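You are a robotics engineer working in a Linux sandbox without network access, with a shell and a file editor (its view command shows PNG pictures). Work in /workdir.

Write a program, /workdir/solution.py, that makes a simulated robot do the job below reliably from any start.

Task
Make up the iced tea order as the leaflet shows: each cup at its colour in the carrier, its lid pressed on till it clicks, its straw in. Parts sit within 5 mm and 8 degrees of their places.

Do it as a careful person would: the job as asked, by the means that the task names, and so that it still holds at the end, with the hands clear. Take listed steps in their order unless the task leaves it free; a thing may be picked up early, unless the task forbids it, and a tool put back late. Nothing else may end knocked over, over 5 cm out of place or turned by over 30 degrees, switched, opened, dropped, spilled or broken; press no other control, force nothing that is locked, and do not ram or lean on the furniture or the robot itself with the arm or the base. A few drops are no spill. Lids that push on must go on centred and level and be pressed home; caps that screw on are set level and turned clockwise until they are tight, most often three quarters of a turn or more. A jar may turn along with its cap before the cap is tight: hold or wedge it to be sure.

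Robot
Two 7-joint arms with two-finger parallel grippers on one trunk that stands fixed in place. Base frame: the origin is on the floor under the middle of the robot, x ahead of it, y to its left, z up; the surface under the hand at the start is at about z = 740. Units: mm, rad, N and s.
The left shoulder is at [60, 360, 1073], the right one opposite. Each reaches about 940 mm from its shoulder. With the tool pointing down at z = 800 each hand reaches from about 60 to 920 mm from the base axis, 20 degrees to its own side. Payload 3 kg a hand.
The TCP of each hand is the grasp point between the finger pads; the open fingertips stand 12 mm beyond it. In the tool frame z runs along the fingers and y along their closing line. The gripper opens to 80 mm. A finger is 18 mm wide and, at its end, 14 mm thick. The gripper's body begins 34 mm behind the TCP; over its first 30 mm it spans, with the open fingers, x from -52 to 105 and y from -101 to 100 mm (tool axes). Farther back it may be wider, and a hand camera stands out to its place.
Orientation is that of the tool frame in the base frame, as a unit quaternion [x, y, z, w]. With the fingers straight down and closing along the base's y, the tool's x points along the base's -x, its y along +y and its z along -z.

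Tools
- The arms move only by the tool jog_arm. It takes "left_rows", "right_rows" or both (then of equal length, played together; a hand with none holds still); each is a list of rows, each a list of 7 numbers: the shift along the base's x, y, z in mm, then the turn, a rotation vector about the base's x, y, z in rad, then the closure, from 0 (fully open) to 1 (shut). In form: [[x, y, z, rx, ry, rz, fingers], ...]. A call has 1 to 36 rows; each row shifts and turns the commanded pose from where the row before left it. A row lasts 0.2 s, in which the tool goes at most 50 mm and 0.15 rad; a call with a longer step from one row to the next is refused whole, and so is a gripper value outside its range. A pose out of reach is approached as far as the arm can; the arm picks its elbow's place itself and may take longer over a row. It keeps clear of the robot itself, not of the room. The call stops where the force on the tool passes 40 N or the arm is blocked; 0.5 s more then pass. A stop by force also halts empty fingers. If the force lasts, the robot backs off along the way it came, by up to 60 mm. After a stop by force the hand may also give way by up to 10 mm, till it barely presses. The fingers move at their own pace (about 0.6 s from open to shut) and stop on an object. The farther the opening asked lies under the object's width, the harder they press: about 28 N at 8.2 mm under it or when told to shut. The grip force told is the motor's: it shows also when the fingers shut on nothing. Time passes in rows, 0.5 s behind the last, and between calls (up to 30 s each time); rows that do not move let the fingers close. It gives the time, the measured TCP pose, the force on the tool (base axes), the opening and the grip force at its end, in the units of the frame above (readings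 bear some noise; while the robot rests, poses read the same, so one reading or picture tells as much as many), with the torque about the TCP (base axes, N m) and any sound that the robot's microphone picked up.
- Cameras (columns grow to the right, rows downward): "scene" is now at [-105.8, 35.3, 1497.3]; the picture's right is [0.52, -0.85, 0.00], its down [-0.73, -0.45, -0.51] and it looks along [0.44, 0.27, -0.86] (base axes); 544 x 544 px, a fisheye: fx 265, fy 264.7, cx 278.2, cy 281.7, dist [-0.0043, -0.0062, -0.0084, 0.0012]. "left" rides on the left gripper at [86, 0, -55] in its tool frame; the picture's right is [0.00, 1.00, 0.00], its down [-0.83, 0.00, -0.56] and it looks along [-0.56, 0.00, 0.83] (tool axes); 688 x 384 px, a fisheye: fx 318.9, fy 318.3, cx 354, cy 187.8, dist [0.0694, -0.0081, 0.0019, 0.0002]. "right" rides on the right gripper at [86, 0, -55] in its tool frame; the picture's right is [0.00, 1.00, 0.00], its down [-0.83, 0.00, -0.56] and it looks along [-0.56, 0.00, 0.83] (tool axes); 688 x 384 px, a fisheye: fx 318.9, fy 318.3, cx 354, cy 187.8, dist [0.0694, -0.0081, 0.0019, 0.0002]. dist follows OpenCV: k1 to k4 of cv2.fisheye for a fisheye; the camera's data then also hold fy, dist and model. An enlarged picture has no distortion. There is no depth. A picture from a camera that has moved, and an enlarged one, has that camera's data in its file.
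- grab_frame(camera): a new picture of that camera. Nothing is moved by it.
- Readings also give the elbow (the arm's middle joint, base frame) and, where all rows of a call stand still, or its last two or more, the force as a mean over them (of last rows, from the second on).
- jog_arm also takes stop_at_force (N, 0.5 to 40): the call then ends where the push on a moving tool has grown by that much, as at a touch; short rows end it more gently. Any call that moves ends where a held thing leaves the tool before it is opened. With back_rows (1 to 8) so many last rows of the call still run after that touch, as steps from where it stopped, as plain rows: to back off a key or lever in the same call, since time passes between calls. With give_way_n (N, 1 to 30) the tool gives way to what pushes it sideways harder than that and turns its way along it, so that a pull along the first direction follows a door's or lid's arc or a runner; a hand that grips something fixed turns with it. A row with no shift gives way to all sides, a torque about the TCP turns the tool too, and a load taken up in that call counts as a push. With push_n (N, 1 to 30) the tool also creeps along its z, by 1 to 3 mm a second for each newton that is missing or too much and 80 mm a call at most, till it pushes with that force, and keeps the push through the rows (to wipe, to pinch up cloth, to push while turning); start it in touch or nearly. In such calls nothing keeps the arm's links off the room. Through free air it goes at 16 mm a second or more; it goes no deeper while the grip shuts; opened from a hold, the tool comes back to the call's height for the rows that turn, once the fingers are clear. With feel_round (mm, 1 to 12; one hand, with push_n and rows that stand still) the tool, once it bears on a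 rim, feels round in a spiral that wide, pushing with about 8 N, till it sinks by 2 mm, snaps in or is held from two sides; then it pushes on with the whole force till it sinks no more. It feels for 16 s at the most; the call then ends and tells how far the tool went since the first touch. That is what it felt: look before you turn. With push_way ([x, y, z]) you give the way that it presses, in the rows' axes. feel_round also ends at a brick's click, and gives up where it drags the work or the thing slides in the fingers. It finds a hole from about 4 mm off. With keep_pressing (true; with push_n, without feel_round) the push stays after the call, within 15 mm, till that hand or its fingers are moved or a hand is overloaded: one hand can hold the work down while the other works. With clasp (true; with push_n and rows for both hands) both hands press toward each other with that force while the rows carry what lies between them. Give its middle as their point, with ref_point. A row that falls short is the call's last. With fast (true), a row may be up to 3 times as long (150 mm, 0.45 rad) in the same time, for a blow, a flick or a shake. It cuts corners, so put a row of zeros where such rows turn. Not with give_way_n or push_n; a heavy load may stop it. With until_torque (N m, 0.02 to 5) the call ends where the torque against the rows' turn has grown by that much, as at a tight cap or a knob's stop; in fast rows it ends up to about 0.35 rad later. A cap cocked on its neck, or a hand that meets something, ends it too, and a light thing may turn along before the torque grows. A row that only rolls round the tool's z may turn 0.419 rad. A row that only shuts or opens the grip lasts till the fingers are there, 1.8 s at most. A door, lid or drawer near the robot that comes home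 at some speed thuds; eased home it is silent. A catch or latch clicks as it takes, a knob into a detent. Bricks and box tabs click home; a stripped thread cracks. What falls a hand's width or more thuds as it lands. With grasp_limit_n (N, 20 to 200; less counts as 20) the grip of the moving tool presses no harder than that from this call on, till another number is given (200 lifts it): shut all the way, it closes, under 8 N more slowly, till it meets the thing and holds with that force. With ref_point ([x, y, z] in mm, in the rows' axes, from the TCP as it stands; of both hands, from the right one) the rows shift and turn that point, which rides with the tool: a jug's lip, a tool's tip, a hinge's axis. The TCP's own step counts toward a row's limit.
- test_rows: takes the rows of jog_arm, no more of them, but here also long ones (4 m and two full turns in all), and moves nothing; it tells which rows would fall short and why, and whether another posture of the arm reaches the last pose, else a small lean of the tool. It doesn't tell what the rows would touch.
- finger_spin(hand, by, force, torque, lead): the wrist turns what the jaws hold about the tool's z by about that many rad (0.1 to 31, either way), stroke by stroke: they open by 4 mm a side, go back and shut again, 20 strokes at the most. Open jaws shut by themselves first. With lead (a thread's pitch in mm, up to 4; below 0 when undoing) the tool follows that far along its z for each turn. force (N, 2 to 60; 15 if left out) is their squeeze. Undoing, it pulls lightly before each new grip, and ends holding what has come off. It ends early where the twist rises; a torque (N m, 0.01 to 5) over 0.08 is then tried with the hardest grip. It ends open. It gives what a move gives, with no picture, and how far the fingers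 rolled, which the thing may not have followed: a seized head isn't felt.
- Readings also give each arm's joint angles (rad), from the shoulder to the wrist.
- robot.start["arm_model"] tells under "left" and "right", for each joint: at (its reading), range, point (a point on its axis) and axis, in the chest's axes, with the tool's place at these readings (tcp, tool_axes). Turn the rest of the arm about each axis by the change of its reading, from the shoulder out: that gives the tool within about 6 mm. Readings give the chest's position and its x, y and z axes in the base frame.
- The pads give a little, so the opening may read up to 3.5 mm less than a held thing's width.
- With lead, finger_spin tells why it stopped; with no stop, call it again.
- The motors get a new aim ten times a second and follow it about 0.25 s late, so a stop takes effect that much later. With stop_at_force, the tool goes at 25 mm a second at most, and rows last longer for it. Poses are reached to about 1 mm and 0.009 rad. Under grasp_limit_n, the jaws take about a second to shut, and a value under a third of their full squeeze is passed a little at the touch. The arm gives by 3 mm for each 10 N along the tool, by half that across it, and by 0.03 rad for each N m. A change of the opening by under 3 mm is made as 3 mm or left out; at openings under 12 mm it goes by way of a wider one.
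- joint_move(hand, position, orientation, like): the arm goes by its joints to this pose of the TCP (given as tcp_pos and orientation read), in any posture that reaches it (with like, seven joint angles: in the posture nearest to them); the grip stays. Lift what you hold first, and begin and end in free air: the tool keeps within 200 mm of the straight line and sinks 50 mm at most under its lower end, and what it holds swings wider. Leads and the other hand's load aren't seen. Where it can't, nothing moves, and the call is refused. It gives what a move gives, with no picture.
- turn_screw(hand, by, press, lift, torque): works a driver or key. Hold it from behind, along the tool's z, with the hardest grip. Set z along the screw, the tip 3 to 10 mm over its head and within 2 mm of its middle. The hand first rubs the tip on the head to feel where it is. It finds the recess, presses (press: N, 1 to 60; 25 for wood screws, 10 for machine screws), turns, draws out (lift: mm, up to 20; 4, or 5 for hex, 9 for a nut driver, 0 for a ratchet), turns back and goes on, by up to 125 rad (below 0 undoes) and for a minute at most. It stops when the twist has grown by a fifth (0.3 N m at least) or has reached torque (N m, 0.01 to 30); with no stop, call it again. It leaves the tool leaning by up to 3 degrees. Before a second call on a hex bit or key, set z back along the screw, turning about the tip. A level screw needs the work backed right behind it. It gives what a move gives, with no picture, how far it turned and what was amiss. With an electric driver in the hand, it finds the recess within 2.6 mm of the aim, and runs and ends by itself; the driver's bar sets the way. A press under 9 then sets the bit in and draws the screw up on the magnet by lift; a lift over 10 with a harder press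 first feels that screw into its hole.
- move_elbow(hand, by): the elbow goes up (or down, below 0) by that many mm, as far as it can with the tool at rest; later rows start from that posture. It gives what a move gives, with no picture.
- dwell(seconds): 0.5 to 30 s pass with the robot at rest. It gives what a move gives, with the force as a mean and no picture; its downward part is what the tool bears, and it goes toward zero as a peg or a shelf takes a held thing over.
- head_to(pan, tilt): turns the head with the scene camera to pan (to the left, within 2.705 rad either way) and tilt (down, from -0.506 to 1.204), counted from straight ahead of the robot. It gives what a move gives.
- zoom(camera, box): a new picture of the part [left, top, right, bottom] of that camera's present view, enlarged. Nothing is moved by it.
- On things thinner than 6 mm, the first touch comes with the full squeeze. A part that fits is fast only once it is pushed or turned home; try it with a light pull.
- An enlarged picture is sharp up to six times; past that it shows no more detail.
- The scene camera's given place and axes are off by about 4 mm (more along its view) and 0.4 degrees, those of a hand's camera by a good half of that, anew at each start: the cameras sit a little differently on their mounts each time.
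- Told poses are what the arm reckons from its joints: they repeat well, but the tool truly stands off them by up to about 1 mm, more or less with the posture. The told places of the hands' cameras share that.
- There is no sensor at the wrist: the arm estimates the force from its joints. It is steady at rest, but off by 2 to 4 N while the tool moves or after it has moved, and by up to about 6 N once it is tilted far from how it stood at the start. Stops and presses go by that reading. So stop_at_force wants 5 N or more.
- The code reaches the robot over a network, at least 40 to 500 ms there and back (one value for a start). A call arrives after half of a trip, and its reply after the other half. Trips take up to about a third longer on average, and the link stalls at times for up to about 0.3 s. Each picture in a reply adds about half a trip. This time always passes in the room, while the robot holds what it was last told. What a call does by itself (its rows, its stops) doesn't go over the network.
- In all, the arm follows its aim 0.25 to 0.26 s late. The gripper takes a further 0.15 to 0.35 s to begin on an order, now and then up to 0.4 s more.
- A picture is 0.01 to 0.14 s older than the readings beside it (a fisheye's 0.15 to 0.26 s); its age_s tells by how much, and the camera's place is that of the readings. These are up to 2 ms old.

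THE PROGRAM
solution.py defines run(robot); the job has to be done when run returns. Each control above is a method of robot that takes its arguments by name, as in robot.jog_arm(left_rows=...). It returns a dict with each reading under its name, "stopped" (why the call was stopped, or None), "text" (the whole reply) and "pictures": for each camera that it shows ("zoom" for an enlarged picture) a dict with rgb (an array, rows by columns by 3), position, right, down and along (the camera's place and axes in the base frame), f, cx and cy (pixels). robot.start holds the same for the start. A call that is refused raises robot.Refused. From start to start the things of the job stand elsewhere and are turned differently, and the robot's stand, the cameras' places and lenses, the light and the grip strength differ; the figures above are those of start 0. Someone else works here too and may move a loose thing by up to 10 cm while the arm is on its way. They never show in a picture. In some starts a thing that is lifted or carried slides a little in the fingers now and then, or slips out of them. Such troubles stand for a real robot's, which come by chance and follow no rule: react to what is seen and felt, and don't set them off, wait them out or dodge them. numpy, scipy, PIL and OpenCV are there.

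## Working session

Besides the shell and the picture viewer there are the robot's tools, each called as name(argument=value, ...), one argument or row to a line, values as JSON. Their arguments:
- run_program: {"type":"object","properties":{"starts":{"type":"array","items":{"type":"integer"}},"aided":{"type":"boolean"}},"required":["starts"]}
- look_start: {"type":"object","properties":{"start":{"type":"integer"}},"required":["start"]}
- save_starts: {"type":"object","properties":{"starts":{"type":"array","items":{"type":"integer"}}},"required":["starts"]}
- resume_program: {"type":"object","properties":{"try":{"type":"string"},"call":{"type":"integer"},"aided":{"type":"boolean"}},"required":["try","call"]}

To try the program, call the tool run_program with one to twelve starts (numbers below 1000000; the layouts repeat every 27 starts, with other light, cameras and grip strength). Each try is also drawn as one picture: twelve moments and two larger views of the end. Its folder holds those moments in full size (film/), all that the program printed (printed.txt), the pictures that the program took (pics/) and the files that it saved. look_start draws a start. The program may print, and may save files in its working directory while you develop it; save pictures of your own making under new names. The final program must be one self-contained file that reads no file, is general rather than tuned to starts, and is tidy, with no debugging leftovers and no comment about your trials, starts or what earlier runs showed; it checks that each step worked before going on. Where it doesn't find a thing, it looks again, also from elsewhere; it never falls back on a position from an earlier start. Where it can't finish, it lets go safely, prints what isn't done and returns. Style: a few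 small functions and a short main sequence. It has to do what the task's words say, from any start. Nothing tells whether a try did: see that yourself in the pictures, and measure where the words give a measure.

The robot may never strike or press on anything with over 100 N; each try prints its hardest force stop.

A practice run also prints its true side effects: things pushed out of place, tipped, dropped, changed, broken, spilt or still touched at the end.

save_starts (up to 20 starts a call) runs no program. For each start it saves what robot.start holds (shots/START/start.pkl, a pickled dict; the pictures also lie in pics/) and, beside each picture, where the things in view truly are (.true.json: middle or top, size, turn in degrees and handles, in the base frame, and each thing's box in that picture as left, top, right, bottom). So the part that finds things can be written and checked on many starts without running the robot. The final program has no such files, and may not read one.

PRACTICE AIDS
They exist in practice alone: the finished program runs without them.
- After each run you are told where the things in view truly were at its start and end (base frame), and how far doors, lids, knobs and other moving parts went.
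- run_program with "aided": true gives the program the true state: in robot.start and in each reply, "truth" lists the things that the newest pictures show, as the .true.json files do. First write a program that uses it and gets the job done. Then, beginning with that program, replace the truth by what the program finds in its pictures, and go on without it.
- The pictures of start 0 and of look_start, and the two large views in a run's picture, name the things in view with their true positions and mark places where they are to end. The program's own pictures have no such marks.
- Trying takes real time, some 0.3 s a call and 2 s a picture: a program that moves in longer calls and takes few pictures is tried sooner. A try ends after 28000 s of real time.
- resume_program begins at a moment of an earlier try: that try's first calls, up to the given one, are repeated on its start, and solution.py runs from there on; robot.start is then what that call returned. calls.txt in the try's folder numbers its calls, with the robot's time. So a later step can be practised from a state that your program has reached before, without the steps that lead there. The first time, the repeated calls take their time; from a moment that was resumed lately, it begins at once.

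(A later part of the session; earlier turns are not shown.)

run_program(
  starts=[2,10,14,19,20,21,24,26],
  aided=true,
)

```text
start 2: the program ran to its end; ended at 512 s after 279 calls; force stops 0; side effects: none; picture: runs/015_start2/film.png
truly, at the start (base frame, mm): pulp cup carrier middle [549.0, -39.0, 770.0], turned 83.0 degrees; yellow tea cup middle [804.0, 151.0, 800.0], turned -79.0 degrees; yellow straw middle [760.0, -20.0, 832.0], turned -92.0 degrees; green tea cup middle [694.0, 317.0, 800.0], turned 37.0 degrees; green straw middle [758.0, -70.0, 832.0], turned -92.0 degrees; red tea cup middle [600.0, 157.0, 800.0], turned -137.0 degrees; red straw middle [761.0, 30.0, 832.0], turned -92.0 degrees; yellow cup lid middle [687.0, -352.0, 760.0], turned -169.0 degrees; green cup lid middle [720.0, -153.0, 760.0], turned 87.0 degrees; red cup lid middle [619.0, -216.0, 760.0], turned -92.0 degrees; grey prep board middle [685.0, -18.0, 746.0], turned -92.0 degrees; wooden straw block middle [760.0, -20.0, 768.0], turned -92.0 degrees; cucumber round middle [839.0, -260.0, 1466.0], turned -86.0 degrees; cucumber round middle [839.0, -350.0, 1466.0], turned -89.0 degrees; cherry tomato middle [839.0, -165.0, 1473.0], turned -90.0 degrees
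truly, at the end (base frame, mm): pulp cup carrier middle [628.0, -16.0, 771.0], turned -92.0 degrees; yellow tea cup middle [632.0, 67.0, 804.0], turned -92.0 degrees; yellow straw middle [632.0, 67.0, 835.0], turned -78.0 degrees; green tea cup middle [629.0, -16.0, 804.0], turned -93.0 degrees; green straw middle [628.0, -16.0, 835.0], turned -93.0 degrees; red tea cup middle [625.0, -101.0, 804.0], turned -91.0 degrees; red straw middle [625.0, -101.0, 835.0], turned -90.0 degrees; yellow cup lid middle [632.0, 67.0, 853.0], turned -125.0 degrees; green cup lid middle [629.0, -16.0, 853.0], turned 101.0 degrees; red cup lid middle [625.0, -101.0, 853.0], turned -126.0 degrees
red straw: it lies otherwise than it seemed
The order is made up.
calls 279 cpu 80

start 10: the program ran to its end; ended at 937 s after 528 calls; force stops 0; side effects: none; picture: runs/015_start10/film.png
truly, at the start (base frame, mm): pulp cup carrier middle [689.0, 92.0, 771.0], turned -92.0 degrees; yellow tea cup middle [839.0, 252.0, 800.0], turned 73.0 degrees; yellow straw middle [819.0, 87.0, 832.0], turned -92.0 degrees; green tea cup middle [719.0, 307.0, 800.0], turned 134.0 degrees; green straw middle [817.0, 37.0, 832.0], turned -92.0 degrees; red tea cup middle [540.0, 293.0, 765.0], turned 68.0 degrees; red straw middle [821.0, 137.0, 832.0], turned -92.0 degrees; yellow cup lid middle [758.0, -198.0, 760.0], turned 74.0 degrees; green cup lid middle [777.0, -100.0, 760.0], turned 148.0 degrees; red cup lid middle [625.0, -95.0, 760.0], turned 83.0 degrees; grey prep board middle [744.0, 90.0, 746.0], turned -92.0 degrees
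truly, at the end (base frame, mm): pulp cup carrier middle [690.0, 92.0, 771.0], turned -92.0 degrees; yellow tea cup middle [693.0, 174.0, 804.0], turned -93.0 degrees; yellow straw middle [693.0, 174.0, 835.0], turned -94.0 degrees; green tea cup middle [690.0, 91.0, 804.0], turned -93.0 degrees; green straw middle [690.0, 92.0, 835.0], turned -80.0 degrees; red tea cup middle [687.0, 7.0, 804.0], turned -91.0 degrees; red straw middle [688.0, 7.0, 835.0], turned -88.0 degrees; yellow cup lid middle [693.0, 174.0, 853.0], turned 124.0 degrees; green cup lid middle [690.0, 91.0, 853.0], turned -171.0 degrees; red cup lid middle [687.0, 7.0, 853.0], turned 80.0 degrees
green cup: the arm did not get there (stopped in row 10 (left hand): the held thing left the tool; the commanded pose is now the measured one)
green straw: it is not where it was
green straw: it is not where it was
green straw: it lies otherwise than it seemed
green straw: no arm can bring it to its place
The order is made up.
calls 528 cpu 144

start 14: the program ran to its end; ended at 483 s after 286 calls; force stops 0; side effects: none; picture: runs/015_start14/film.png
truly, at the start (base frame, mm): pulp cup carrier middle [551.0, 45.0, 768.0], turned -88.0 degrees; yellow tea cup middle [813.0, 175.0, 800.0], turned 9.0 degrees; yellow straw middle [770.0, 54.0, 832.0], turned -87.0 degrees; green tea cup middle [681.0, 350.0, 800.0], turned -87.0 degrees; green straw middle [772.0, 4.0, 832.0], turned -87.0 degrees; red tea cup middle [652.0, 237.0, 800.0], turned 96.0 degrees; red straw middle [768.0, 104.0, 832.0], turned -87.0 degrees; yellow cup lid middle [728.0, -215.0, 760.0], turned 103.0 degrees; green cup lid middle [742.0, -111.0, 760.0], turned 21.0 degrees; red cup lid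 middle [607.0, -172.0, 760.0], turned 146.0 degrees; grey prep board middle [695.0, 50.0, 746.0], turned -87.0 degrees; wooden straw block middle [770.0, 54.0, 768.0], turned -87.0 degrees
truly, at the end (base frame, mm): pulp cup carrier middle [622.0, 28.0, 771.0], turned -87.0 degrees; yellow tea cup middle [619.0, 112.0, 804.0], turned -88.0 degrees; yellow straw middle [619.0, 112.0, 835.0], turned -84.0 degrees; green tea cup middle [623.0, 29.0, 804.0], turned -87.0 degrees; green straw middle [623.0, 29.0, 835.0], turned -84.0 degrees; red tea cup middle [626.0, -55.0, 804.0], turned -86.0 degrees; red straw middle [627.0, -54.0, 835.0], turned -99.0 degrees; yellow cup lid middle [619.0, 112.0, 853.0], turned 121.0 degrees; green cup lid middle [623.0, 29.0, 853.0], turned 40.0 degrees; red cup lid middle [626.0, -55.0, 853.0], turned 128.0 degrees
green cup: it slipped out of the fingers
The order is made up.
calls 286 cpu 82

start 19: the program ran to its end; ended at 511 s after 287 calls; force stops 0; side effects: none; picture: runs/015_start19/film.png
truly, at the start (base frame, mm): pulp cup carrier middle [634.0, 167.0, 771.0], turned 88.0 degrees; yellow tea cup middle [760.0, 390.0, 800.0], turned -90.0 degrees; yellow straw middle [765.0, 190.0, 832.0], turned -90.0 degrees; green tea cup middle [718.0, 510.0, 800.0], turned 18.0 degrees; green straw middle [765.0, 140.0, 832.0], turned -90.0 degrees; red tea cup middle [602.0, 376.0, 800.0], turned 119.0 degrees; red straw middle [765.0, 240.0, 832.0], turned -90.0 degrees; yellow cup lid middle [712.0, -130.0, 760.0], turned 134.0 degrees; green cup lid middle [746.0, 42.0, 760.0], turned -150.0 degrees; red cup lid middle [598.0, -30.0, 760.0], turned 37.0 degrees; wooden straw block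 middle [765.0, 190.0, 768.0], turned -90.0 degrees; grey prep board middle [690.0, 190.0, 746.0], turned -90.0 degrees
truly, at the end (base frame, mm): pulp cup carrier middle [619.0, 173.0, 771.0], turned -90.0 degrees; yellow tea cup middle [620.0, 257.0, 804.0], turned -90.0 degrees; yellow straw middle [620.0, 257.0, 835.0], turned -90.0 degrees; green tea cup middle [620.0, 172.0, 804.0], turned -90.0 degrees; green straw middle [620.0, 173.0, 835.0], turned -75.0 degrees; red tea cup middle [620.0, 90.0, 804.0], turned -90.0 degrees; red straw middle [620.0, 90.0, 835.0], turned -90.0 degrees; yellow cup lid middle [620.0, 257.0, 853.0], turned 163.0 degrees; green cup lid middle [620.0, 172.0, 853.0], turned -108.0 degrees; red cup lid middle [620.0, 90.0, 853.0], turned 7.0 degrees
yellow lid: it is not where it was
The order is made up.
calls 287 cpu 70

start 20: the program ran to its end; ended at 495 s after 287 calls; force stops 0; side effects: none; picture: runs/015_start20/film.png
truly, at the start (base frame, mm): pulp cup carrier middle [685.0, 206.0, 771.0], turned -94.0 degrees; yellow tea cup middle [798.0, 328.0, 800.0], turned -125.0 degrees; yellow straw middle [815.0, 198.0, 832.0], turned -94.0 degrees; green tea cup middle [765.0, 428.0, 800.0], turned -8.0 degrees; green straw middle [812.0, 148.0, 832.0], turned -94.0 degrees; red tea cup middle [547.0, 418.0, 765.0], turned -98.0 degrees; red straw middle [818.0, 248.0, 832.0], turned -94.0 degrees; yellow cup lid middle [742.0, -160.0, 760.0], turned 135.0 degrees; green cup lid middle [851.0, 41.0, 760.0], turned 67.0 degrees; red cup lid middle [673.0, 25.0, 760.0], turned 176.0 degrees; grey prep board middle [740.0, 203.0, 746.0], turned -94.0 degrees; wooden straw block middle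 [815.0, 198.0, 768.0], turned -94.0 degrees
truly, at the end (base frame, mm): pulp cup carrier middle [685.0, 207.0, 771.0], turned -94.0 degrees; yellow tea cup middle [692.0, 290.0, 804.0], turned -94.0 degrees; yellow straw middle [692.0, 291.0, 835.0], turned -52.0 degrees; green tea cup middle [685.0, 207.0, 804.0], turned -94.0 degrees; green straw middle [812.0, 148.0, 832.0], turned -93.0 degrees; red tea cup middle [680.0, 124.0, 804.0], turned -91.0 degrees; red straw middle [680.0, 124.0, 835.0], turned -67.0 degrees; yellow cup lid middle [692.0, 290.0, 853.0], turned -141.0 degrees; green cup lid middle [851.0, 41.0, 760.0], turned 67.0 degrees; red cup lid middle [680.0, 124.0, 853.0], turned 172.0 degrees
green lid: no arm can bring it to its place
green lid: no arm can bring it to its place
green lid: no arm can bring it to its place
green lid: no arm can bring it to its place
green lid: no arm can bring it to its place
green lid: no arm can bring it to its place
green lid: no arm can bring it to its place
green lid: no arm can bring it to its place
green lid: no arm can bring it to its place
Not done: green lid, green straw
calls 287 cpu 84

start 21: the program ran to its end; ended at 521 s after 297 calls; force stops 0; side effects: none; picture: runs/015_start21/film.png
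truly, at the start (base frame, mm): pulp cup carrier middle [517.0, 67.0, 771.0], turned 164.0 degrees; yellow tea cup middle [713.0, 211.0, 800.0], turned 67.0 degrees; yellow straw middle [725.0, 61.0, 832.0], turned -89.0 degrees; green tea cup middle [659.0, 337.0, 800.0], turned -95.0 degrees; green straw middle [726.0, 11.0, 832.0], turned -89.0 degrees; red tea cup middle [573.0, 275.0, 800.0], turned 159.0 degrees; red straw middle [724.0, 111.0, 832.0], turned -89.0 degrees; yellow cup lid middle [709.0, -262.0, 760.0], turned -95.0 degrees; green cup lid middle [758.0, -117.0, 760.0], turned 93.0 degrees; red cup lid middle [521.0, -190.0, 759.0], turned 107.0 degrees; grey prep board middle [650.0, 59.0, 746.0], turned -89.0 degrees; wooden straw block middle [725.0, 61.0, 768.0], turned -89.0 degrees; cucumber round middle [789.0, -210.0, 1466.0], turned -86.0 degrees; cucumber round middle [789.0, -300.0, 1466.0], turned -89.0 degrees
truly, at the end (base frame, mm): pulp cup carrier middle [595.0, 55.0, 771.0], turned -89.0 degrees; yellow tea cup middle [594.0, 138.0, 804.0], turned -88.0 degrees; yellow straw middle [593.0, 139.0, 835.0], turned -88.0 degrees; green tea cup middle [595.0, 56.0, 804.0], turned -89.0 degrees; green straw middle [595.0, 57.0, 835.0], turned -74.0 degrees; red tea cup middle [597.0, -28.0, 804.0], turned -91.0 degrees; red straw middle [597.0, -28.0, 835.0], turned -87.0 degrees; yellow cup lid middle [594.0, 138.0, 853.0], turned -56.0 degrees; green cup lid middle [595.0, 56.0, 853.0], turned 110.0 degrees; red cup lid middle [597.0, -28.0, 853.0], turned 114.0 degrees
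red lid: it lies otherwise than it seemed
The order is made up.
calls 297 cpu 77

start 24: the program ran to its end; ended at 1599 s after 850 calls; force stops 0; side effects: none; picture: runs/015_start24/film.png
truly, at the start (base frame, mm): pulp cup carrier middle [527.0, 10.0, 771.0], turned -18.0 degrees; yellow tea cup middle [707.0, 163.0, 800.0], turned -20.0 degrees; yellow straw middle [717.0, -5.0, 832.0], turned -92.0 degrees; green tea cup middle [694.0, 332.0, 800.0], turned 63.0 degrees; green straw middle [716.0, -55.0, 832.0], turned -92.0 degrees; red tea cup middle [602.0, 131.0, 800.0], turned -165.0 degrees; red straw middle [719.0, 45.0, 832.0], turned -92.0 degrees; yellow cup lid middle [664.0, -301.0, 760.0], turned 65.0 degrees; green cup lid middle [760.0, -140.0, 760.0], turned -102.0 degrees; red cup lid middle [577.0, -232.0, 760.0], turned -5.0 degrees; wooden straw block middle [717.0, -5.0, 768.0], turned -92.0 degrees; grey prep board middle [642.0, -3.0, 746.0], turned -92.0 degrees; small toast square middle [789.0, 240.0, 1468.0], turned -93.0 degrees; frankfurter piece middle [789.0, 145.0, 1470.0], turned -91.0 degrees; iced tea leaflet middle [910.0, -10.0, 873.0], turned -90.0 degrees; small toast square middle [789.0, 330.0, 1468.0], turned -95.0 degrees
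truly, at the end (base frame, mm): pulp cup carrier middle [581.0, -40.0, 771.0], turned -92.0 degrees; yellow tea cup middle [584.0, 43.0, 804.0], turned -93.0 degrees; yellow straw middle [714.0, -6.0, 832.0], turned -94.0 degrees; green tea cup middle [581.0, -39.0, 804.0], turned -93.0 degrees; green straw middle [581.0, -40.0, 835.0], turned -96.0 degrees; red tea cup middle [579.0, -124.0, 804.0], turned -92.0 degrees; red straw middle [580.0, -125.0, 835.0], turned -116.0 degrees; yellow cup lid middle [584.0, 43.0, 855.0], turned 100.0 degrees; green cup lid middle [581.0, -39.0, 853.0], turned -49.0 degrees; red cup lid middle [579.0, -124.0, 853.0], turned -39.0 degrees
red cup: it is not where it was
yellow lid: it slipped out of the fingers
yellow cup: no arm can bring it to its place
yellow cup: no arm can bring it to its place
yellow cup: no arm can bring it to its place
yellow cup: no arm can bring it to its place
yellow cup: no arm can bring it to its place
yellow cup: no arm can bring it to its place
yellow cup: no arm can bring it to its place
yellow cup: no arm can bring it to its place
green straw: it does not go into its place
green straw: it does not go into its place
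red straw: it is not where it was
red straw: it is not where it was
red straw: it is not where it was
red straw: it is not where it was
red straw: it is not where it was
green straw: it does not go into its place
Not done: yellow cup, yellow lid, yellow straw
calls 850 cpu 380

start 26: the program ran to its end; ended at 486 s after 283 calls; force stops 0; side effects: none; picture: runs/015_start26/film.png
truly, at the start (base frame, mm): pulp cup carrier middle [586.0, 43.0, 771.0], turned 23.0 degrees; yellow tea cup middle [803.0, 198.0, 800.0], turned -96.0 degrees; yellow straw middle [774.0, 52.0, 832.0], turned -92.0 degrees; green tea cup middle [741.0, 359.0, 800.0], turned -93.0 degrees; green straw middle [772.0, 2.0, 832.0], turned -92.0 degrees; red tea cup middle [666.0, 259.0, 800.0], turned 50.0 degrees; red straw middle [775.0, 102.0, 832.0], turned -92.0 degrees; yellow cup lid middle [688.0, -245.0, 760.0], turned -92.0 degrees; green cup lid middle [794.0, -149.0, 760.0], turned -120.0 degrees; red cup lid middle [671.0, -111.0, 760.0], turned 87.0 degrees; grey prep board middle [699.0, 55.0, 746.0], turned -92.0 degrees; wooden straw block middle [774.0, 52.0, 768.0], turned -92.0 degrees
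truly, at the end (base frame, mm): pulp cup carrier middle [612.0, 76.0, 771.0], turned -92.0 degrees; yellow tea cup middle [615.0, 159.0, 804.0], turned -92.0 degrees; yellow straw middle [615.0, 158.0, 835.0], turned -79.0 degrees; green tea cup middle [613.0, 76.0, 804.0], turned -92.0 degrees; green straw middle [613.0, 77.0, 835.0], turned -78.0 degrees; red tea cup middle [610.0, -7.0, 804.0], turned -91.0 degrees; red straw middle [610.0, -7.0, 835.0], turned -94.0 degrees; yellow cup lid middle [615.0, 159.0, 853.0], turned -65.0 degrees; green cup lid middle [613.0, 76.0, 853.0], turned -113.0 degrees; red cup lid middle [610.0, -7.0, 853.0], turned 100.0 degrees
red lid: the fingers did not close on it
The order is made up.
calls 283 cpu 79
```

```bash
cd /workdir && grep -n "PLAN\|PRINT\|CONFIRM" runs/015_start24/trace.txt | head -70
```

```text
18:PLAN carrier right take h72 l0 set h-2 l0 board [ 40. -55.  12.] spin 0 cpu 5.3
24:PLAN carrier right held set h-2 l0 board [ 40. -55.  12.] spin 0 cpu 0.5
35:PLAN red cup right take h-1 l0 set h73 l0 carrier [84.  0.  4.] spin 0 cpu 1.7
38:PRINT red cup: it is not where it was
43:PLAN red cup left take h-63 l0 set h13 l0 carrier [84.  0.  4.] spin 0 cpu 1.5
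49:PLAN red cup left held set h13 l0 carrier [84.  0.  4.] spin 0 cpu 0.1
65:CONFIRM red cup True [578.6, -124.8, 803.3] t0.2 s-92 | err [-0.4, 0.2, -0.7] T t0 y-92.0
69:PLAN green cup left take h59 l0 set h-92 l0 carrier [0. 0. 4.] spin 0 cpu 0.8
75:PLAN green cup left held set h-92 l0 carrier [0. 0. 4.] spin 0 cpu 0.4
91:CONFIRM green cup True [581.9, -40.4, 803.5] t0.2 s-92 | err [0.9, 0.6, -0.5] T t0 y-93.0
96:PLAN yellow cup left take h-21 l0 set h-92 l0 carrier [-84.   0.   4.] spin 0 cpu 1.0
102:PLAN yellow cup left held set h-92 l0 carrier [-84.   0.   4.] spin 0 cpu 0.2
118:CONFIRM yellow cup True [584.4, 42.2, 803.5] t0.0 s-92 | err [0.4, 0.2, -0.5] T t0 y-93.0
123:PLAN red lid right take h62 l0 set h28 l0 red cup [ 0.  0. 89.] spin -45 cpu 1.0
129:PLAN red lid right held set h28 l0 red cup [ 0.  0. 89.] spin -45 cpu 0.2
146:CONFIRM red lid True [578.8, -125.4, 849.7] t0.0 s-92 | err [-0.2, -0.4, -3.3] T t0 y-39.0
150:PLAN green lid right take h-11 l0 set h28 l0 green cup [ 0.  0. 89.] spin -75 cpu 0.7
156:PLAN green lid right held set h28 l0 green cup [ 0.  0. 89.] spin -75 cpu 0.2
168:PLAN green lid right held set h43 l4 green cup [ 0.  0. 89.] spin -60 cpu 0.1
180:PLAN green lid right held set h43 l3 green cup [ 0.  0. 89.] spin -60 cpu 0.1
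192:PLAN green lid right held set h43 l4 green cup [ 0.  0. 89.] spin -60 cpu 0.1
204:PLAN green lid right held set h43 l4 green cup [ 0.  0. 89.] spin -60 cpu 0.1
216:PLAN green lid right held set h43 l3 green cup [ 0.  0. 89.] spin -60 cpu 0.1
235:CONFIRM green lid True [580.6, -40.1, 849.7] t0.0 s-92 | err [-0.4, -1.1, -3.3] T t0 y-49.0
239:PLAN yellow lid right take h6 l0 set h43 l0 yellow cup [ 0.  0. 89.] spin -180 cpu 1.0
245:PLAN yellow lid right held set h43 l0 yellow cup [ 0.  0. 89.] spin -180 cpu 0.2
253:PRINT yellow lid: it slipped out of the fingers
260:CONFIRM yellow lid False [581.0, 42.6, 856.6] t6.0 s-92 | err [-0.0, -1.4, -0.4] T t6 y100.0
265:PRINT yellow cup: no arm can bring it to its place
269:PRINT yellow cup: no arm can bring it to its place
273:PRINT yellow cup: no arm can bring it to its place
277:PRINT yellow cup: no arm can bring it to its place
281:PRINT yellow cup: no arm can bring it to its place
285:PRINT yellow cup: no arm can bring it to its place
289:PRINT yellow cup: no arm can bring it to its place
293:PRINT yellow cup: no arm can bring it to its place
297:PLAN red straw left take h-30 l0 set h-47 l0 red lid [  0.   0. -85.] spin 75 cpu 2.9
306:PLAN red straw left held set h-47 l0 red lid [  0.   0. -85.] spin 75 cpu 0.1
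316:PLAN red straw left held set h-47 l0 red lid [  0.   0. -85.] spin 75 cpu 0.0
332:CONFIRM red straw True [579.5, -124.4, 832.0] t1.4 s-92 | err [0.5, -0.4, -3.0] T t0 y-110.0
336:PLAN green straw right take h30 l0 set h28 l0 green lid [  0.   0. -85.] spin 90 cpu 2.1
345:PLAN green straw right held set h28 l0 green lid [  0.   0. -85.] spin 90 cpu 0.1
355:PLAN green straw right held set h28 l0 green lid [  0.   0. -85.] spin 90 cpu 0.1
365:PLAN green straw right held set h28 l0 green lid [  0.   0. -85.] spin 90 cpu 0.2
375:PLAN green straw right held set h28 l0 green lid [  0.   0. -85.] spin 90 cpu 0.1
385:PLAN green straw right held set h28 l0 green lid [  0.   0. -85.] spin 90 cpu 0.1
395:PLAN green straw right held set h28 l0 green lid [  0.   0. -85.] spin 90 cpu 0.1
405:PLAN green straw right held set h29 l0 block [-50.   0.   5.] spin -90 cpu 0.1
415:PLAN green straw right held set h58 l0 block [-50.   0.   5.] spin -60 cpu 0.1
425:PRINT green straw: it does not go into its place
435:PLAN green straw right take h42 l3 set h28 l0 green lid [  0.   0. -85.] spin -90 cpu 1.4
444:PLAN green straw right held set h28 l0 green lid [  0.   0. -85.] spin -90 cpu 0.1
454:PLAN green straw right held set h28 l0 green lid [  0.   0. -85.] spin -90 cpu 0.1
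464:PLAN green straw right held set h28 l0 green lid [  0.   0. -85.] spin -90 cpu 0.1
474:PLAN green straw right held set h28 l0 green lid [  0.   0. -85.] spin -90 cpu 0.1
484:PLAN green straw right held set h28 l0 green lid [  0.   0. -85.] spin -90 cpu 0.1
494:PLAN green straw right held set h28 l0 green lid [  0.   0. -85.] spin -90 cpu 0.1
504:PLAN green straw right held set h28 l0 block [-50.   0.   5.] spin 90 cpu 0.1
514:PLAN green straw right held set h28 l0 block [-50.   0.   5.] spin 90 cpu 0.1
524:PRINT green straw: it does not go into its place
532:PLAN green straw right take h45 l0 set h28 l0 green lid [  0.   0. -85.] spin 75 cpu 2.2
541:PLAN green straw right held set h28 l0 green lid [  0.   0. -85.] spin 75 cpu 0.1
551:PLAN green straw right held set h28 l0 green lid [  0.   0. -85.] spin 75 cpu 0.1
561:PLAN green straw right held set h28 l0 green lid [  0.   0. -85.] spin 75 cpu 0.1
571:PLAN green straw right held set h28 l0 green lid [  0.   0. -85.] spin 75 cpu 0.1
581:PLAN green straw right held set h28 l0 green lid [  0.   0. -85.] spin 75 cpu 0.1
591:PLAN green straw right held set h28 l0 green lid [  0.   0. -85.] spin 75 cpu 0.1
601:PLAN green straw right held set h28 l0 block [-50.   0.   5.] spin -105 cpu 0.1
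611:PLAN green straw right held set h27 l1 block [-50.   0.   5.] spin -105 cpu 0.1
625:PLAN green straw right take h29 l0 set h28 l0 green lid [  0.   0. -85.] spin -30 cpu 2.0
```

```bash
cd /workdir && grep -n "green lid\|short" runs/015_start20/trace.txt | head -20; echo; grep -n "PLAN\|PRINT\|CONFIRM\|found\|FAIL" runs/015_start10/trace.txt | cut -c1-190 | tail -62
```

```text
13:  found green lid [852.5, 43.1, 758.4] t0.0 s-103 [0.9] | err [1.5, 2.1, -1.6] T t0 y67.0 cpu 0.6
159:PRINT green lid: no arm can bring it to its place
163:PRINT green lid: no arm can bring it to its place
167:PRINT green lid: no arm can bring it to its place
171:#158 left hand would fall short: row 5, 6, 7, 8 (row 5: the arm would meet the other arm; short by 81.0 mm and 0.035 rad; another posture of the arm reaches the last pose)
172:#159 left hand would fall short: row 5, 6, 7, 8 (row 5: the arm would meet the other arm; short by 81.0 mm and 0.035 rad; another posture of the arm reaches the last pose)
173:#160 left hand would fall short: row 5, 6, 7, 8 (row 5: the arm would meet the other arm; short by 92.0 mm and 0.035 rad; another posture of the arm reaches the last pose)
174:#161 left hand would fall short: row 5, 6, 7, 8, 9 (row 5: the arm would meet the other arm; short by 92.0 mm and 0.035 rad; another posture of the arm reaches the last pose)
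175:#162 left hand would fall short: row 5, 6, 7, 8 (row 5: the arm would meet the other arm; short by 81.0 mm and 0.035 rad; another posture of the arm reaches the last pose)
176:#163 left hand would fall short: row 5, 6, 7, 8 (row 5: the arm would meet the other arm; short by 92.0 mm and 0.035 rad; another posture of the arm reaches the last pose)
177:#164 left hand would fall short: row 5, 6, 7, 8, 9, 10 (row 5: joint 1 at its end (1 is at the shoulder); short by 144.0 mm and 0.628 rad; another posture of the arm reaches the last pose)
178:#165 left hand would fall short: row 5 (row 5: the arm would meet the other arm; short by 56.0 mm and 0.035 rad; another posture of the arm reaches the last pose)
179:#166 left hand would fall short: row 5, 6, 7, 8, 9, 10, 11, 12 (row 5: joint 1 at its end (1 is at the shoulder); short by 144.0 mm and 0.628 rad; another posture of the arm reaches the last pose)
180:#167 left hand would fall short: row 5, 6, 7, 8, 9 (row 5: the arm would meet the other arm; short by 113.0 mm and 0.541 rad; another posture of the arm reaches the last pose)
181:#168 left hand would fall short: row 5, 6, 7, 8, 9, 10, 11, 12, 13, 14 (row 5: joint 1 at its end (1 is at the shoulder); short by 161.0 mm and 0.663 rad; another posture of the arm reaches the last pose)
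182:#169 left hand would fall short: row 5, 6 (row 5: the arm would meet the other arm; short by 51.0 mm and 0.244 rad; another posture of the arm reaches the last pose)
183:#170 left hand would fall short: row 5, 6 (row 5: the arm would meet the other arm; short by 51.0 mm and 0.244 rad; another posture of the arm reaches the last pose)
184:#171 left hand would fall short: row 5, 6, 10, 11, 12, 13, 14 (row 5: the arm would meet the other arm; short by 51.0 mm and 0.244 rad; another posture of the arm reaches the last pose)
185:#172 left hand would fall short: row 5, 6, 7, 8, 9 (row 5: joint 1 at its end (1 is at the shoulder); short by 144.0 mm and 0.628 rad; another posture of the arm reaches the last pose)
230:PRINT green lid: no arm can bring it to its place

134:PLAN red lid right take h32 l0 set h28 l0 red cup [ 0.  0. 89.] spin -15 cpu 1.8
140:PLAN red lid right held set h28 l0 red cup [ 0.  0. 89.] spin -15 cpu 0.1
157:CONFIRM red lid True [686.8, 7.8, 849.7] t0.0 s-92 | err [-0.2, -1.2, -3.3] T t0 y80.0
161:PLAN green lid right take h2 l5 set h43 l5 green cup [ 0.  0. 89.] spin 30 cpu 0.6
167:PLAN green lid right held set h43 l5 green cup [ 0.  0. 89.] spin 30 cpu 0.1
184:CONFIRM green lid True [690.4, 91.5, 849.7] t0.0 s-92 | err [-0.6, -0.5, -3.3] T t0 y-171.0
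188:PLAN yellow lid right take h17 l15 set h43 l15 yellow cup [ 0.  0. 89.] spin 15 cpu 0.6
197:PLAN yellow lid right held set h43 l15 board [200. -55.  12.] spin 15 cpu 0.6
208:PLAN yellow lid left take h-54 l0 set h-23 l0 yellow cup [ 0.  0. 89.] spin 45 cpu 1.2
214:PLAN yellow lid left held set h-23 l0 yellow cup [ 0.  0. 89.] spin 45 cpu 0.2
231:CONFIRM yellow lid True [692.8, 174.5, 851.5] t0.0 s-92 | err [-0.2, -0.5, -1.5] T t0 y124.0
235:PLAN red straw left take h-30 l6 set h-32 l6 red lid [  0.   0. -85.] spin 90 cpu 0.9
244:PLAN red straw left held set h-32 l6 red lid [  0.   0. -85.] spin 90 cpu 0.1
254:PLAN red straw left held set h-32 l6 red lid [  0.   0. -85.] spin 90 cpu 0.1
264:PLAN red straw left held set h-32 l6 red lid [  0.   0. -85.] spin 90 cpu 0.1
274:PLAN red straw left held set h-32 l6 red lid [  0.   0. -85.] spin 90 cpu 0.1
284:PLAN red straw left held set h-32 l6 red lid [  0.   0. -85.] spin 90 cpu 0.1
294:PLAN red straw left held set h-32 l6 red lid [  0.   0. -85.] spin 90 cpu 0.1
304:PLAN red straw left held set h-17 l6 block [50.  0.  5.] spin -75 cpu 0.1
318:PLAN red straw left take h-23 l6 set h-32 l6 red lid [  0.   0. -85.] spin 0 cpu 0.7
327:PLAN red straw left held set h-33 l6 red lid [  0.   0. -85.] spin 0 cpu 0.1
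337:PLAN red straw left held set h-33 l6 red lid [  0.   0. -85.] spin 0 cpu 0.1
347:PLAN red straw left held set h-32 l6 red lid [  0.   0. -85.] spin 0 cpu 0.1
357:PLAN red straw left held set h-32 l6 red lid [  0.   0. -85.] spin 0 cpu 0.1
367:PLAN red straw left held set h-33 l6 red lid [  0.   0. -85.] spin 0 cpu 0.1
383:CONFIRM red straw True [685.8, 7.7, 831.9] t3.3 s-92 | err [-2.2, 0.7, -3.1] T t0 y-88.0
387:PLAN green straw left take h-30 l12 set h-17 l12 green lid [  0.   0. -85.] spin 105 cpu 1.1
396:PLAN green straw left held set h-17 l12 green lid [  0.   0. -85.] spin 105 cpu 0.1
406:PLAN green straw left held set h-17 l12 green lid [  0.   0. -85.] spin 105 cpu 0.1
422:CONFIRM green straw True [690.5, 90.7, 831.9] t2.2 s-92 | err [0.5, -0.3, -3.1] T t0 y-80.0
426:  found green straw [881.8, -123.6, 835.2] t49.9 s176 [0.41] | err [191.8, -214.6, 0.2] T t0 y-80.0 cpu 4.4
427:PLAN green straw right take h-5 l20 set h148 l30 green lid [  0.   0. -85.] spin -120 cpu 0.6
429:  measure carrier 1 0.00 FAIL [688.8, 90.9, 771.0] t0.0 s-92 | err [-1.2, -1.1, 0.0] T t0 y-92.0
434:  measure green straw 3 0.31 FAIL [881.8, -123.6, 835.2] t49.9 s-5 | err [191.8, -214.6, 0.2] T t0 y-80.0
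435:PRINT green straw: it is not where it was
439:  found green straw [882.6, -123.8, 834.5] t49.9 s176 [0.4] | err [192.6, -214.8, -0.5] T t0 y-80.0 cpu 5.7
440:PLAN green straw right take h-5 l20 set h148 l30 green lid [  0.   0. -85.] spin -120 cpu 1.1
442:  measure carrier 1 0.00 FAIL [688.8, 90.9, 771.0] t0.0 s-92 | err [-1.2, -1.1, 0.0] T t0 y-92.0
447:  measure green straw 3 0.31 FAIL [882.6, -123.8, 834.5] t49.9 s-5 | err [192.6, -214.8, -0.5] T t0 y-80.0
448:PRINT green straw: it is not where it was
452:  found green straw [882.6, -123.8, 834.4] t49.9 s176 [0.4] | err [192.6, -214.8, -0.6] T t0 y-80.0 cpu 4.3
453:PLAN yellow straw left take h-15 l12 set h-17 l12 yellow lid [  0.   0. -85.] spin 90 cpu 1.0
462:PLAN yellow straw left held set h-17 l12 yellow lid [  0.   0. -85.] spin 90 cpu 0.1
472:PLAN yellow straw left held set h-17 l12 yellow lid [  0.   0. -85.] spin 90 cpu 0.1
488:CONFIRM yellow straw True [692.2, 173.2, 833.7] t1.4 s-92 | err [-0.8, -0.8, -1.3] T t0 y-94.0
492:  found green straw None None  cpu 6.0
496:  found block [814.5, 85.5, 768.5] t0.0 s88 [0.64] | err [-4.5, -0.5, 0.5] T t0 y-92.0 cpu 1.1
497:  found carrier [685.2, 91.5, 769.8] t0.0 s-92 [0.65] | err [-4.8, -0.5, -1.2] T t0 y-92.0 cpu 4.9
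498:  found green straw [690.0, 69.1, 859.9] t37.2 s96 [0.41] | err [-0.0, -21.9, 24.9] T t0 y-80.0 cpu 5.0
499:PLAN green straw left take h-56 l27 set h-47 l12 green lid [  0.   0. -85.] spin 15 cpu 1.7
505:PRINT green straw: it lies otherwise than it seemed
509:PLAN green straw left take h-29 l0 set h-32 l0 green lid [  0.   0. -85.] spin 0 cpu 1.8
518:PLAN green straw left held set h-32 l0 green lid [  0.   0. -85.] spin 0 cpu 0.1
528:PLAN green straw left held set h-32 l0 green lid [  0.   0. -85.] spin 0 cpu 0.1
538:PLAN green straw left held set h-32 l0 green lid [  0.   0. -85.] spin 0 cpu 0.1
548:PLAN green straw left held set h-32 l0 green lid [  0.   0. -85.] spin 0 cpu 0.1
558:PLAN green straw left held set h-32 l1 green lid [  0.   0. -85.] spin 0 cpu 0.1
568:PLAN green straw left held set h-32 l1 green lid [  0.   0. -85.] spin 0 cpu 0.1
578:PRINT green straw: no arm can bring it to its place
587:CONFIRM green straw True [689.8, 90.0, 830.9] t2.0 s-92 | err [-0.2, -2.0, -4.1] T t0 y-80.0
591:PRINT The order is made up.
592:PRINT calls 528 cpu 144
```

```bash
cd /workdir && sed -n 150,264p runs/015_start24/trace.txt | grep -v zoom | cut -c1-210
```

```text
PLAN green lid right take h-11 l0 set h28 l0 green cup [ 0.  0. 89.] spin -75 cpu 0.7
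  measure green lid 1 0.93  [760.1, -140.0, 759.7] t0.0 s154 | err [0.1, -0.0, -0.3] T t0 y-102.0
#144 t267.2 right {'stop_at_force': 6} [759.9, -140.1, 773.2] F [-1.0, -1.0, 1.3] w 57.4 []
  feel 0.2 [-0.2 -0.1 -0.2]
#145 t268.9 right {'grasp_limit_n': 22} [759.9, -140.1, 773.2] F [-1.0, -1.1, 1.4] w 42.9 []
PLAN green lid right held set h28 l0 green cup [ 0.  0. 89.] spin -75 cpu 0.2
  measure green cup 1 0.52 FAIL [580.9, -40.5, 799.9] t0.0 s-92 | err [-0.1, 0.5, -4.1] T t0 y-92.0
  align green cup 0.88  [-1.3 -1.8 -3.8]
  align green cup 0.90  [-1.2  0.3  1.2]
  measure green lid 3 0.66  [609.1, -25.1, 913.7] t3.2 s-167 | err [1.1, 0.9, -2.3] T t0 y-63.0
  aim [609.1, -25.1, 913.7] t3.2 s-167 | err [1.1, 0.9, -2.3] T t0 y-63.0 change [3.  3.5]
#154 t281.1 right {'stop_at_force': 6} [581.2, -41.0, 873.1] F [0.1, 0.7, 2.0] w 42.9 ["stopped in row 5 (right hand): the force on the tool changed by as much as was asked; the commanded pose now lies on the r
  feel 9.4 [1.  0.6 9.3]
  lower False
PLAN green lid right held set h43 l4 green cup [ 0.  0. 89.] spin -60 cpu 0.1
  measure green cup 1 0.53 FAIL [580.9, -40.5, 799.9] t0.0 s-92 | err [-0.1, 0.5, -4.1] T t0 y-92.0
  align green cup 0.87  [-0.8 -1.7 -3.7]
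  align green cup 0.92  [-0.8  0.6  1.3]
  measure green lid 3 0.66  [602.8, -18.9, 915.9] t0.0 s-152 | err [1.8, 1.1, -2.1] T t2 y-48.0
  aim [602.8, -18.9, 915.9] t0.0 s-152 | err [1.8, 1.1, -2.1] T t2 y-48.0 change [0.6 0.2]
#163 t290.6 right {'stop_at_force': 6} [580.6, -41.8, 872.9] F [-0.9, -0.2, 3.1] w 42.9 ["stopped in row 5 (right hand): the force on the tool changed by as much as was asked; the commanded pose now lies on the
  feel 9.1 [0.5 0.4 9.1]
  lower False
PLAN green lid right held set h43 l3 green cup [ 0.  0. 89.] spin -60 cpu 0.1
  measure green cup 1 0.51 FAIL [580.9, -40.5, 799.9] t0.0 s-92 | err [-0.1, -0.5, -4.1] T t0 y-93.0
  align green cup 0.88  [-0.8 -1.6 -3.7]
  align green cup 0.96  [-1.3  0.2  1.2]
  measure green lid 3 0.68  [602.2, -20.1, 916.0] t0.0 s-152 | err [1.2, 0.9, -2.0] T t2 y-48.0
  aim [602.2, -20.1, 916.0] t0.0 s-152 | err [1.2, 0.9, -2.0] T t2 y-48.0 change [0.3 0.2]
#172 t300.0 right {'stop_at_force': 6} [580.8, -41.7, 872.4] F [1.1, -0.4, 2.3] w 42.9 ["stopped in row 5 (right hand): the force on the tool changed by as much as was asked; the commanded pose now lies on the 
  feel 8.9 [0.5 0.4 8.8]
  lower False
PLAN green lid right held set h43 l4 green cup [ 0.  0. 89.] spin -60 cpu 0.1
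  measure green cup 1 0.52 FAIL [580.9, -40.5, 799.9] t0.0 s-92 | err [-0.1, -0.5, -4.1] T t0 y-93.0
  align green cup 0.88  [-0.6 -2.  -3.9]
  align green cup 0.86  [-0.6  0.4  1.3]
  measure green lid 3 0.67  [602.5, -20.0, 915.7] t0.0 s-152 | err [1.5, 1.0, -2.3] T t2 y-49.0
  aim [602.5, -20.0, 915.7] t0.0 s-152 | err [1.5, 1.0, -2.3] T t2 y-49.0 change [0.2 0.2]
#181 t309.6 right {'stop_at_force': 6} [580.5, -42.1, 872.4] F [2.4, 0.8, 2.8] w 42.9 ["stopped in row 5 (right hand): the force on the tool changed by as much as was asked; the commanded pose now lies on the r
  feel 8.7 [0.3 0.1 8.7]
  lower False
PLAN green lid right held set h43 l4 green cup [ 0.  0. 89.] spin -60 cpu 0.1
  measure green cup 1 0.54 FAIL [580.9, -40.5, 799.9] t0.0 s-92 | err [-0.1, -0.5, -4.1] T t0 y-93.0
  align green cup 0.87  [-0.6 -1.7 -3.8]
  align green cup 0.94  [-0.8  0.5  1.5]
  measure green lid 3 0.68  [602.1, -19.0, 916.4] t0.0 s-152 | err [1.1, 1.0, -1.6] T t2 y-49.0
  aim [602.1, -19.0, 916.4] t0.0 s-152 | err [1.1, 1.0, -1.6] T t2 y-49.0 change [0.3 0.2]
#191 t320.4 right {'stop_at_force': 6} [580.3, -41.9, 872.7] F [-0.1, 0.7, 3.5] w 42.9 ["stopped in row 6 (right hand): the force on the tool changed by as much as was asked; the commanded pose now lies on the 
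  feel 9.0 [0.2 0.  9. ]
  lower False
PLAN green lid right held set h43 l3 green cup [ 0.  0. 89.] spin -60 cpu 0.1
  measure green cup 1 0.53 FAIL [580.9, -40.5, 799.9] t0.0 s-92 | err [-0.1, -0.5, -4.1] T t0 y-93.0
  align green cup 0.88  [-0.5 -2.2 -3.9]
  align green cup 0.94  [-0.8  0.5  1.4]
  measure green lid 3 0.65  [602.1, -19.8, 916.3] t0.0 s-152 | err [1.1, 1.2, -1.7] T t2 y-49.0
  aim [602.1, -19.8, 916.3] t0.0 s-152 | err [1.1, 1.2, -1.7] T t2 y-49.0 change [0.3 0.1]
#200 t330.4 right {'stop_at_force': 6} [581.4, -40.7, 868.1] F [0.5, 0.9, 4.2] w 42.9 ["stopped in row 6 (right hand): the force on the tool changed by as much as was asked; the commanded pose now lies on the r
  feel 4.9 [1.2 1.2 4.6]
#201 t332.4 right {'push_n': 17} [582.3, -40.5, 866.3] F [-0.8, 1.2, 17.2] w 42.9 ['heard: snap']
  lower True
#202 t334.5 right {'grasp_limit_n': 22} [581.9, -40.3, 867.0] F [-1.3, 2.2, 2.5] w 55.1 []
  measure carrier 1 0.84  [581.0, -41.2, 771.0] t0.0 s-92 | err [0.0, -0.2, 0.0] T t0 y-92.0
  align carrier 0.94  [-1.6  0.4  1.4]
  measure green lid 2 0.91  [580.6, -40.1, 853.3] t0.0 s-92 | err [-0.4, -1.1, 0.3] T t0 y-49.0
CONFIRM green lid True [580.6, -40.1, 849.7] t0.0 s-92 | err [-0.4, -1.1, -3.3] T t0 y-49.0
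PLAN yellow lid right take h6 l0 set h43 l0 yellow cup [ 0.  0. 89.] spin -180 cpu 1.0
  measure yellow lid 1 1.00  [664.0, -301.1, 759.8] t0.0 s51 | err [-0.0, -0.1, -0.2] T t0 y65.0
#217 t356.0 right {'stop_at_force': 6} [663.7, -300.4, 773.0] F [0.1, -0.2, 3.2] w 57.4 []
  feel 0.9 [-0.3  0.7 -0.5]
#218 t357.8 right {'grasp_limit_n': 22} [663.6, -300.4, 773.1] F [-0.3, -0.1, 1.9] w 42.6 []
PLAN yellow lid right held set h43 l0 yellow cup [ 0.  0. 89.] spin -180 cpu 0.2
  measure yellow cup 1 0.60  [584.5, 42.3, 801.6] t0.0 s-92 | err [0.5, 0.3, -2.4] T t0 y-93.0
  align yellow cup 0.94  [ 0.5 -1.8 -2.5]
  measure yellow lid 2 0.80  [605.6, 63.2, 916.2] t0.0 s88 | err [1.6, 0.2, -0.8] T t1 y101.0
  aim [605.6, 63.2, 916.2] t0.0 s88 | err [1.6, 0.2, -0.8] T t1 y101.0 change [1.8 0.6]
#224 t368.0 right {} [584.0, 41.6, 883.6] F [-0.6, 0.0, 1.8] w 30.7 ['stopped in row 5 (right hand): the held thing left the tool; the commanded pose is now the measured one']
PRINT yellow lid: it slipped out of the fingers
#225 t369.4 right {'grasp_limit_n': 22} [583.6, 41.9, 883.9] F [-0.5, -1.2, 2.6] w 42.6 []
  measure carrier 1 0.85  [581.3, -41.3, 771.0] t0.0 s-92 | err [0.3, -0.3, 0.0] T t0 y-92.0
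  align carrier 0.95  [-1.6  0.6  1.7]
  measure yellow lid 2 0.69  [581.0, 42.6, 856.6] t6.0 s-92 | err [-0.0, -1.4, -0.4] T t6 y100.0
CONFIRM yellow lid False [581.0, 42.6, 856.6] t6.0 s-92 | err [-0.0, -1.4, -0.4] T t6 y100.0
  found yellow cup [588.0, 44.2, 780.3] t82.9 s164 [0.52] | err [4.0, 2.2, -23.7] T t0 y-93.0 cpu 7.0
```

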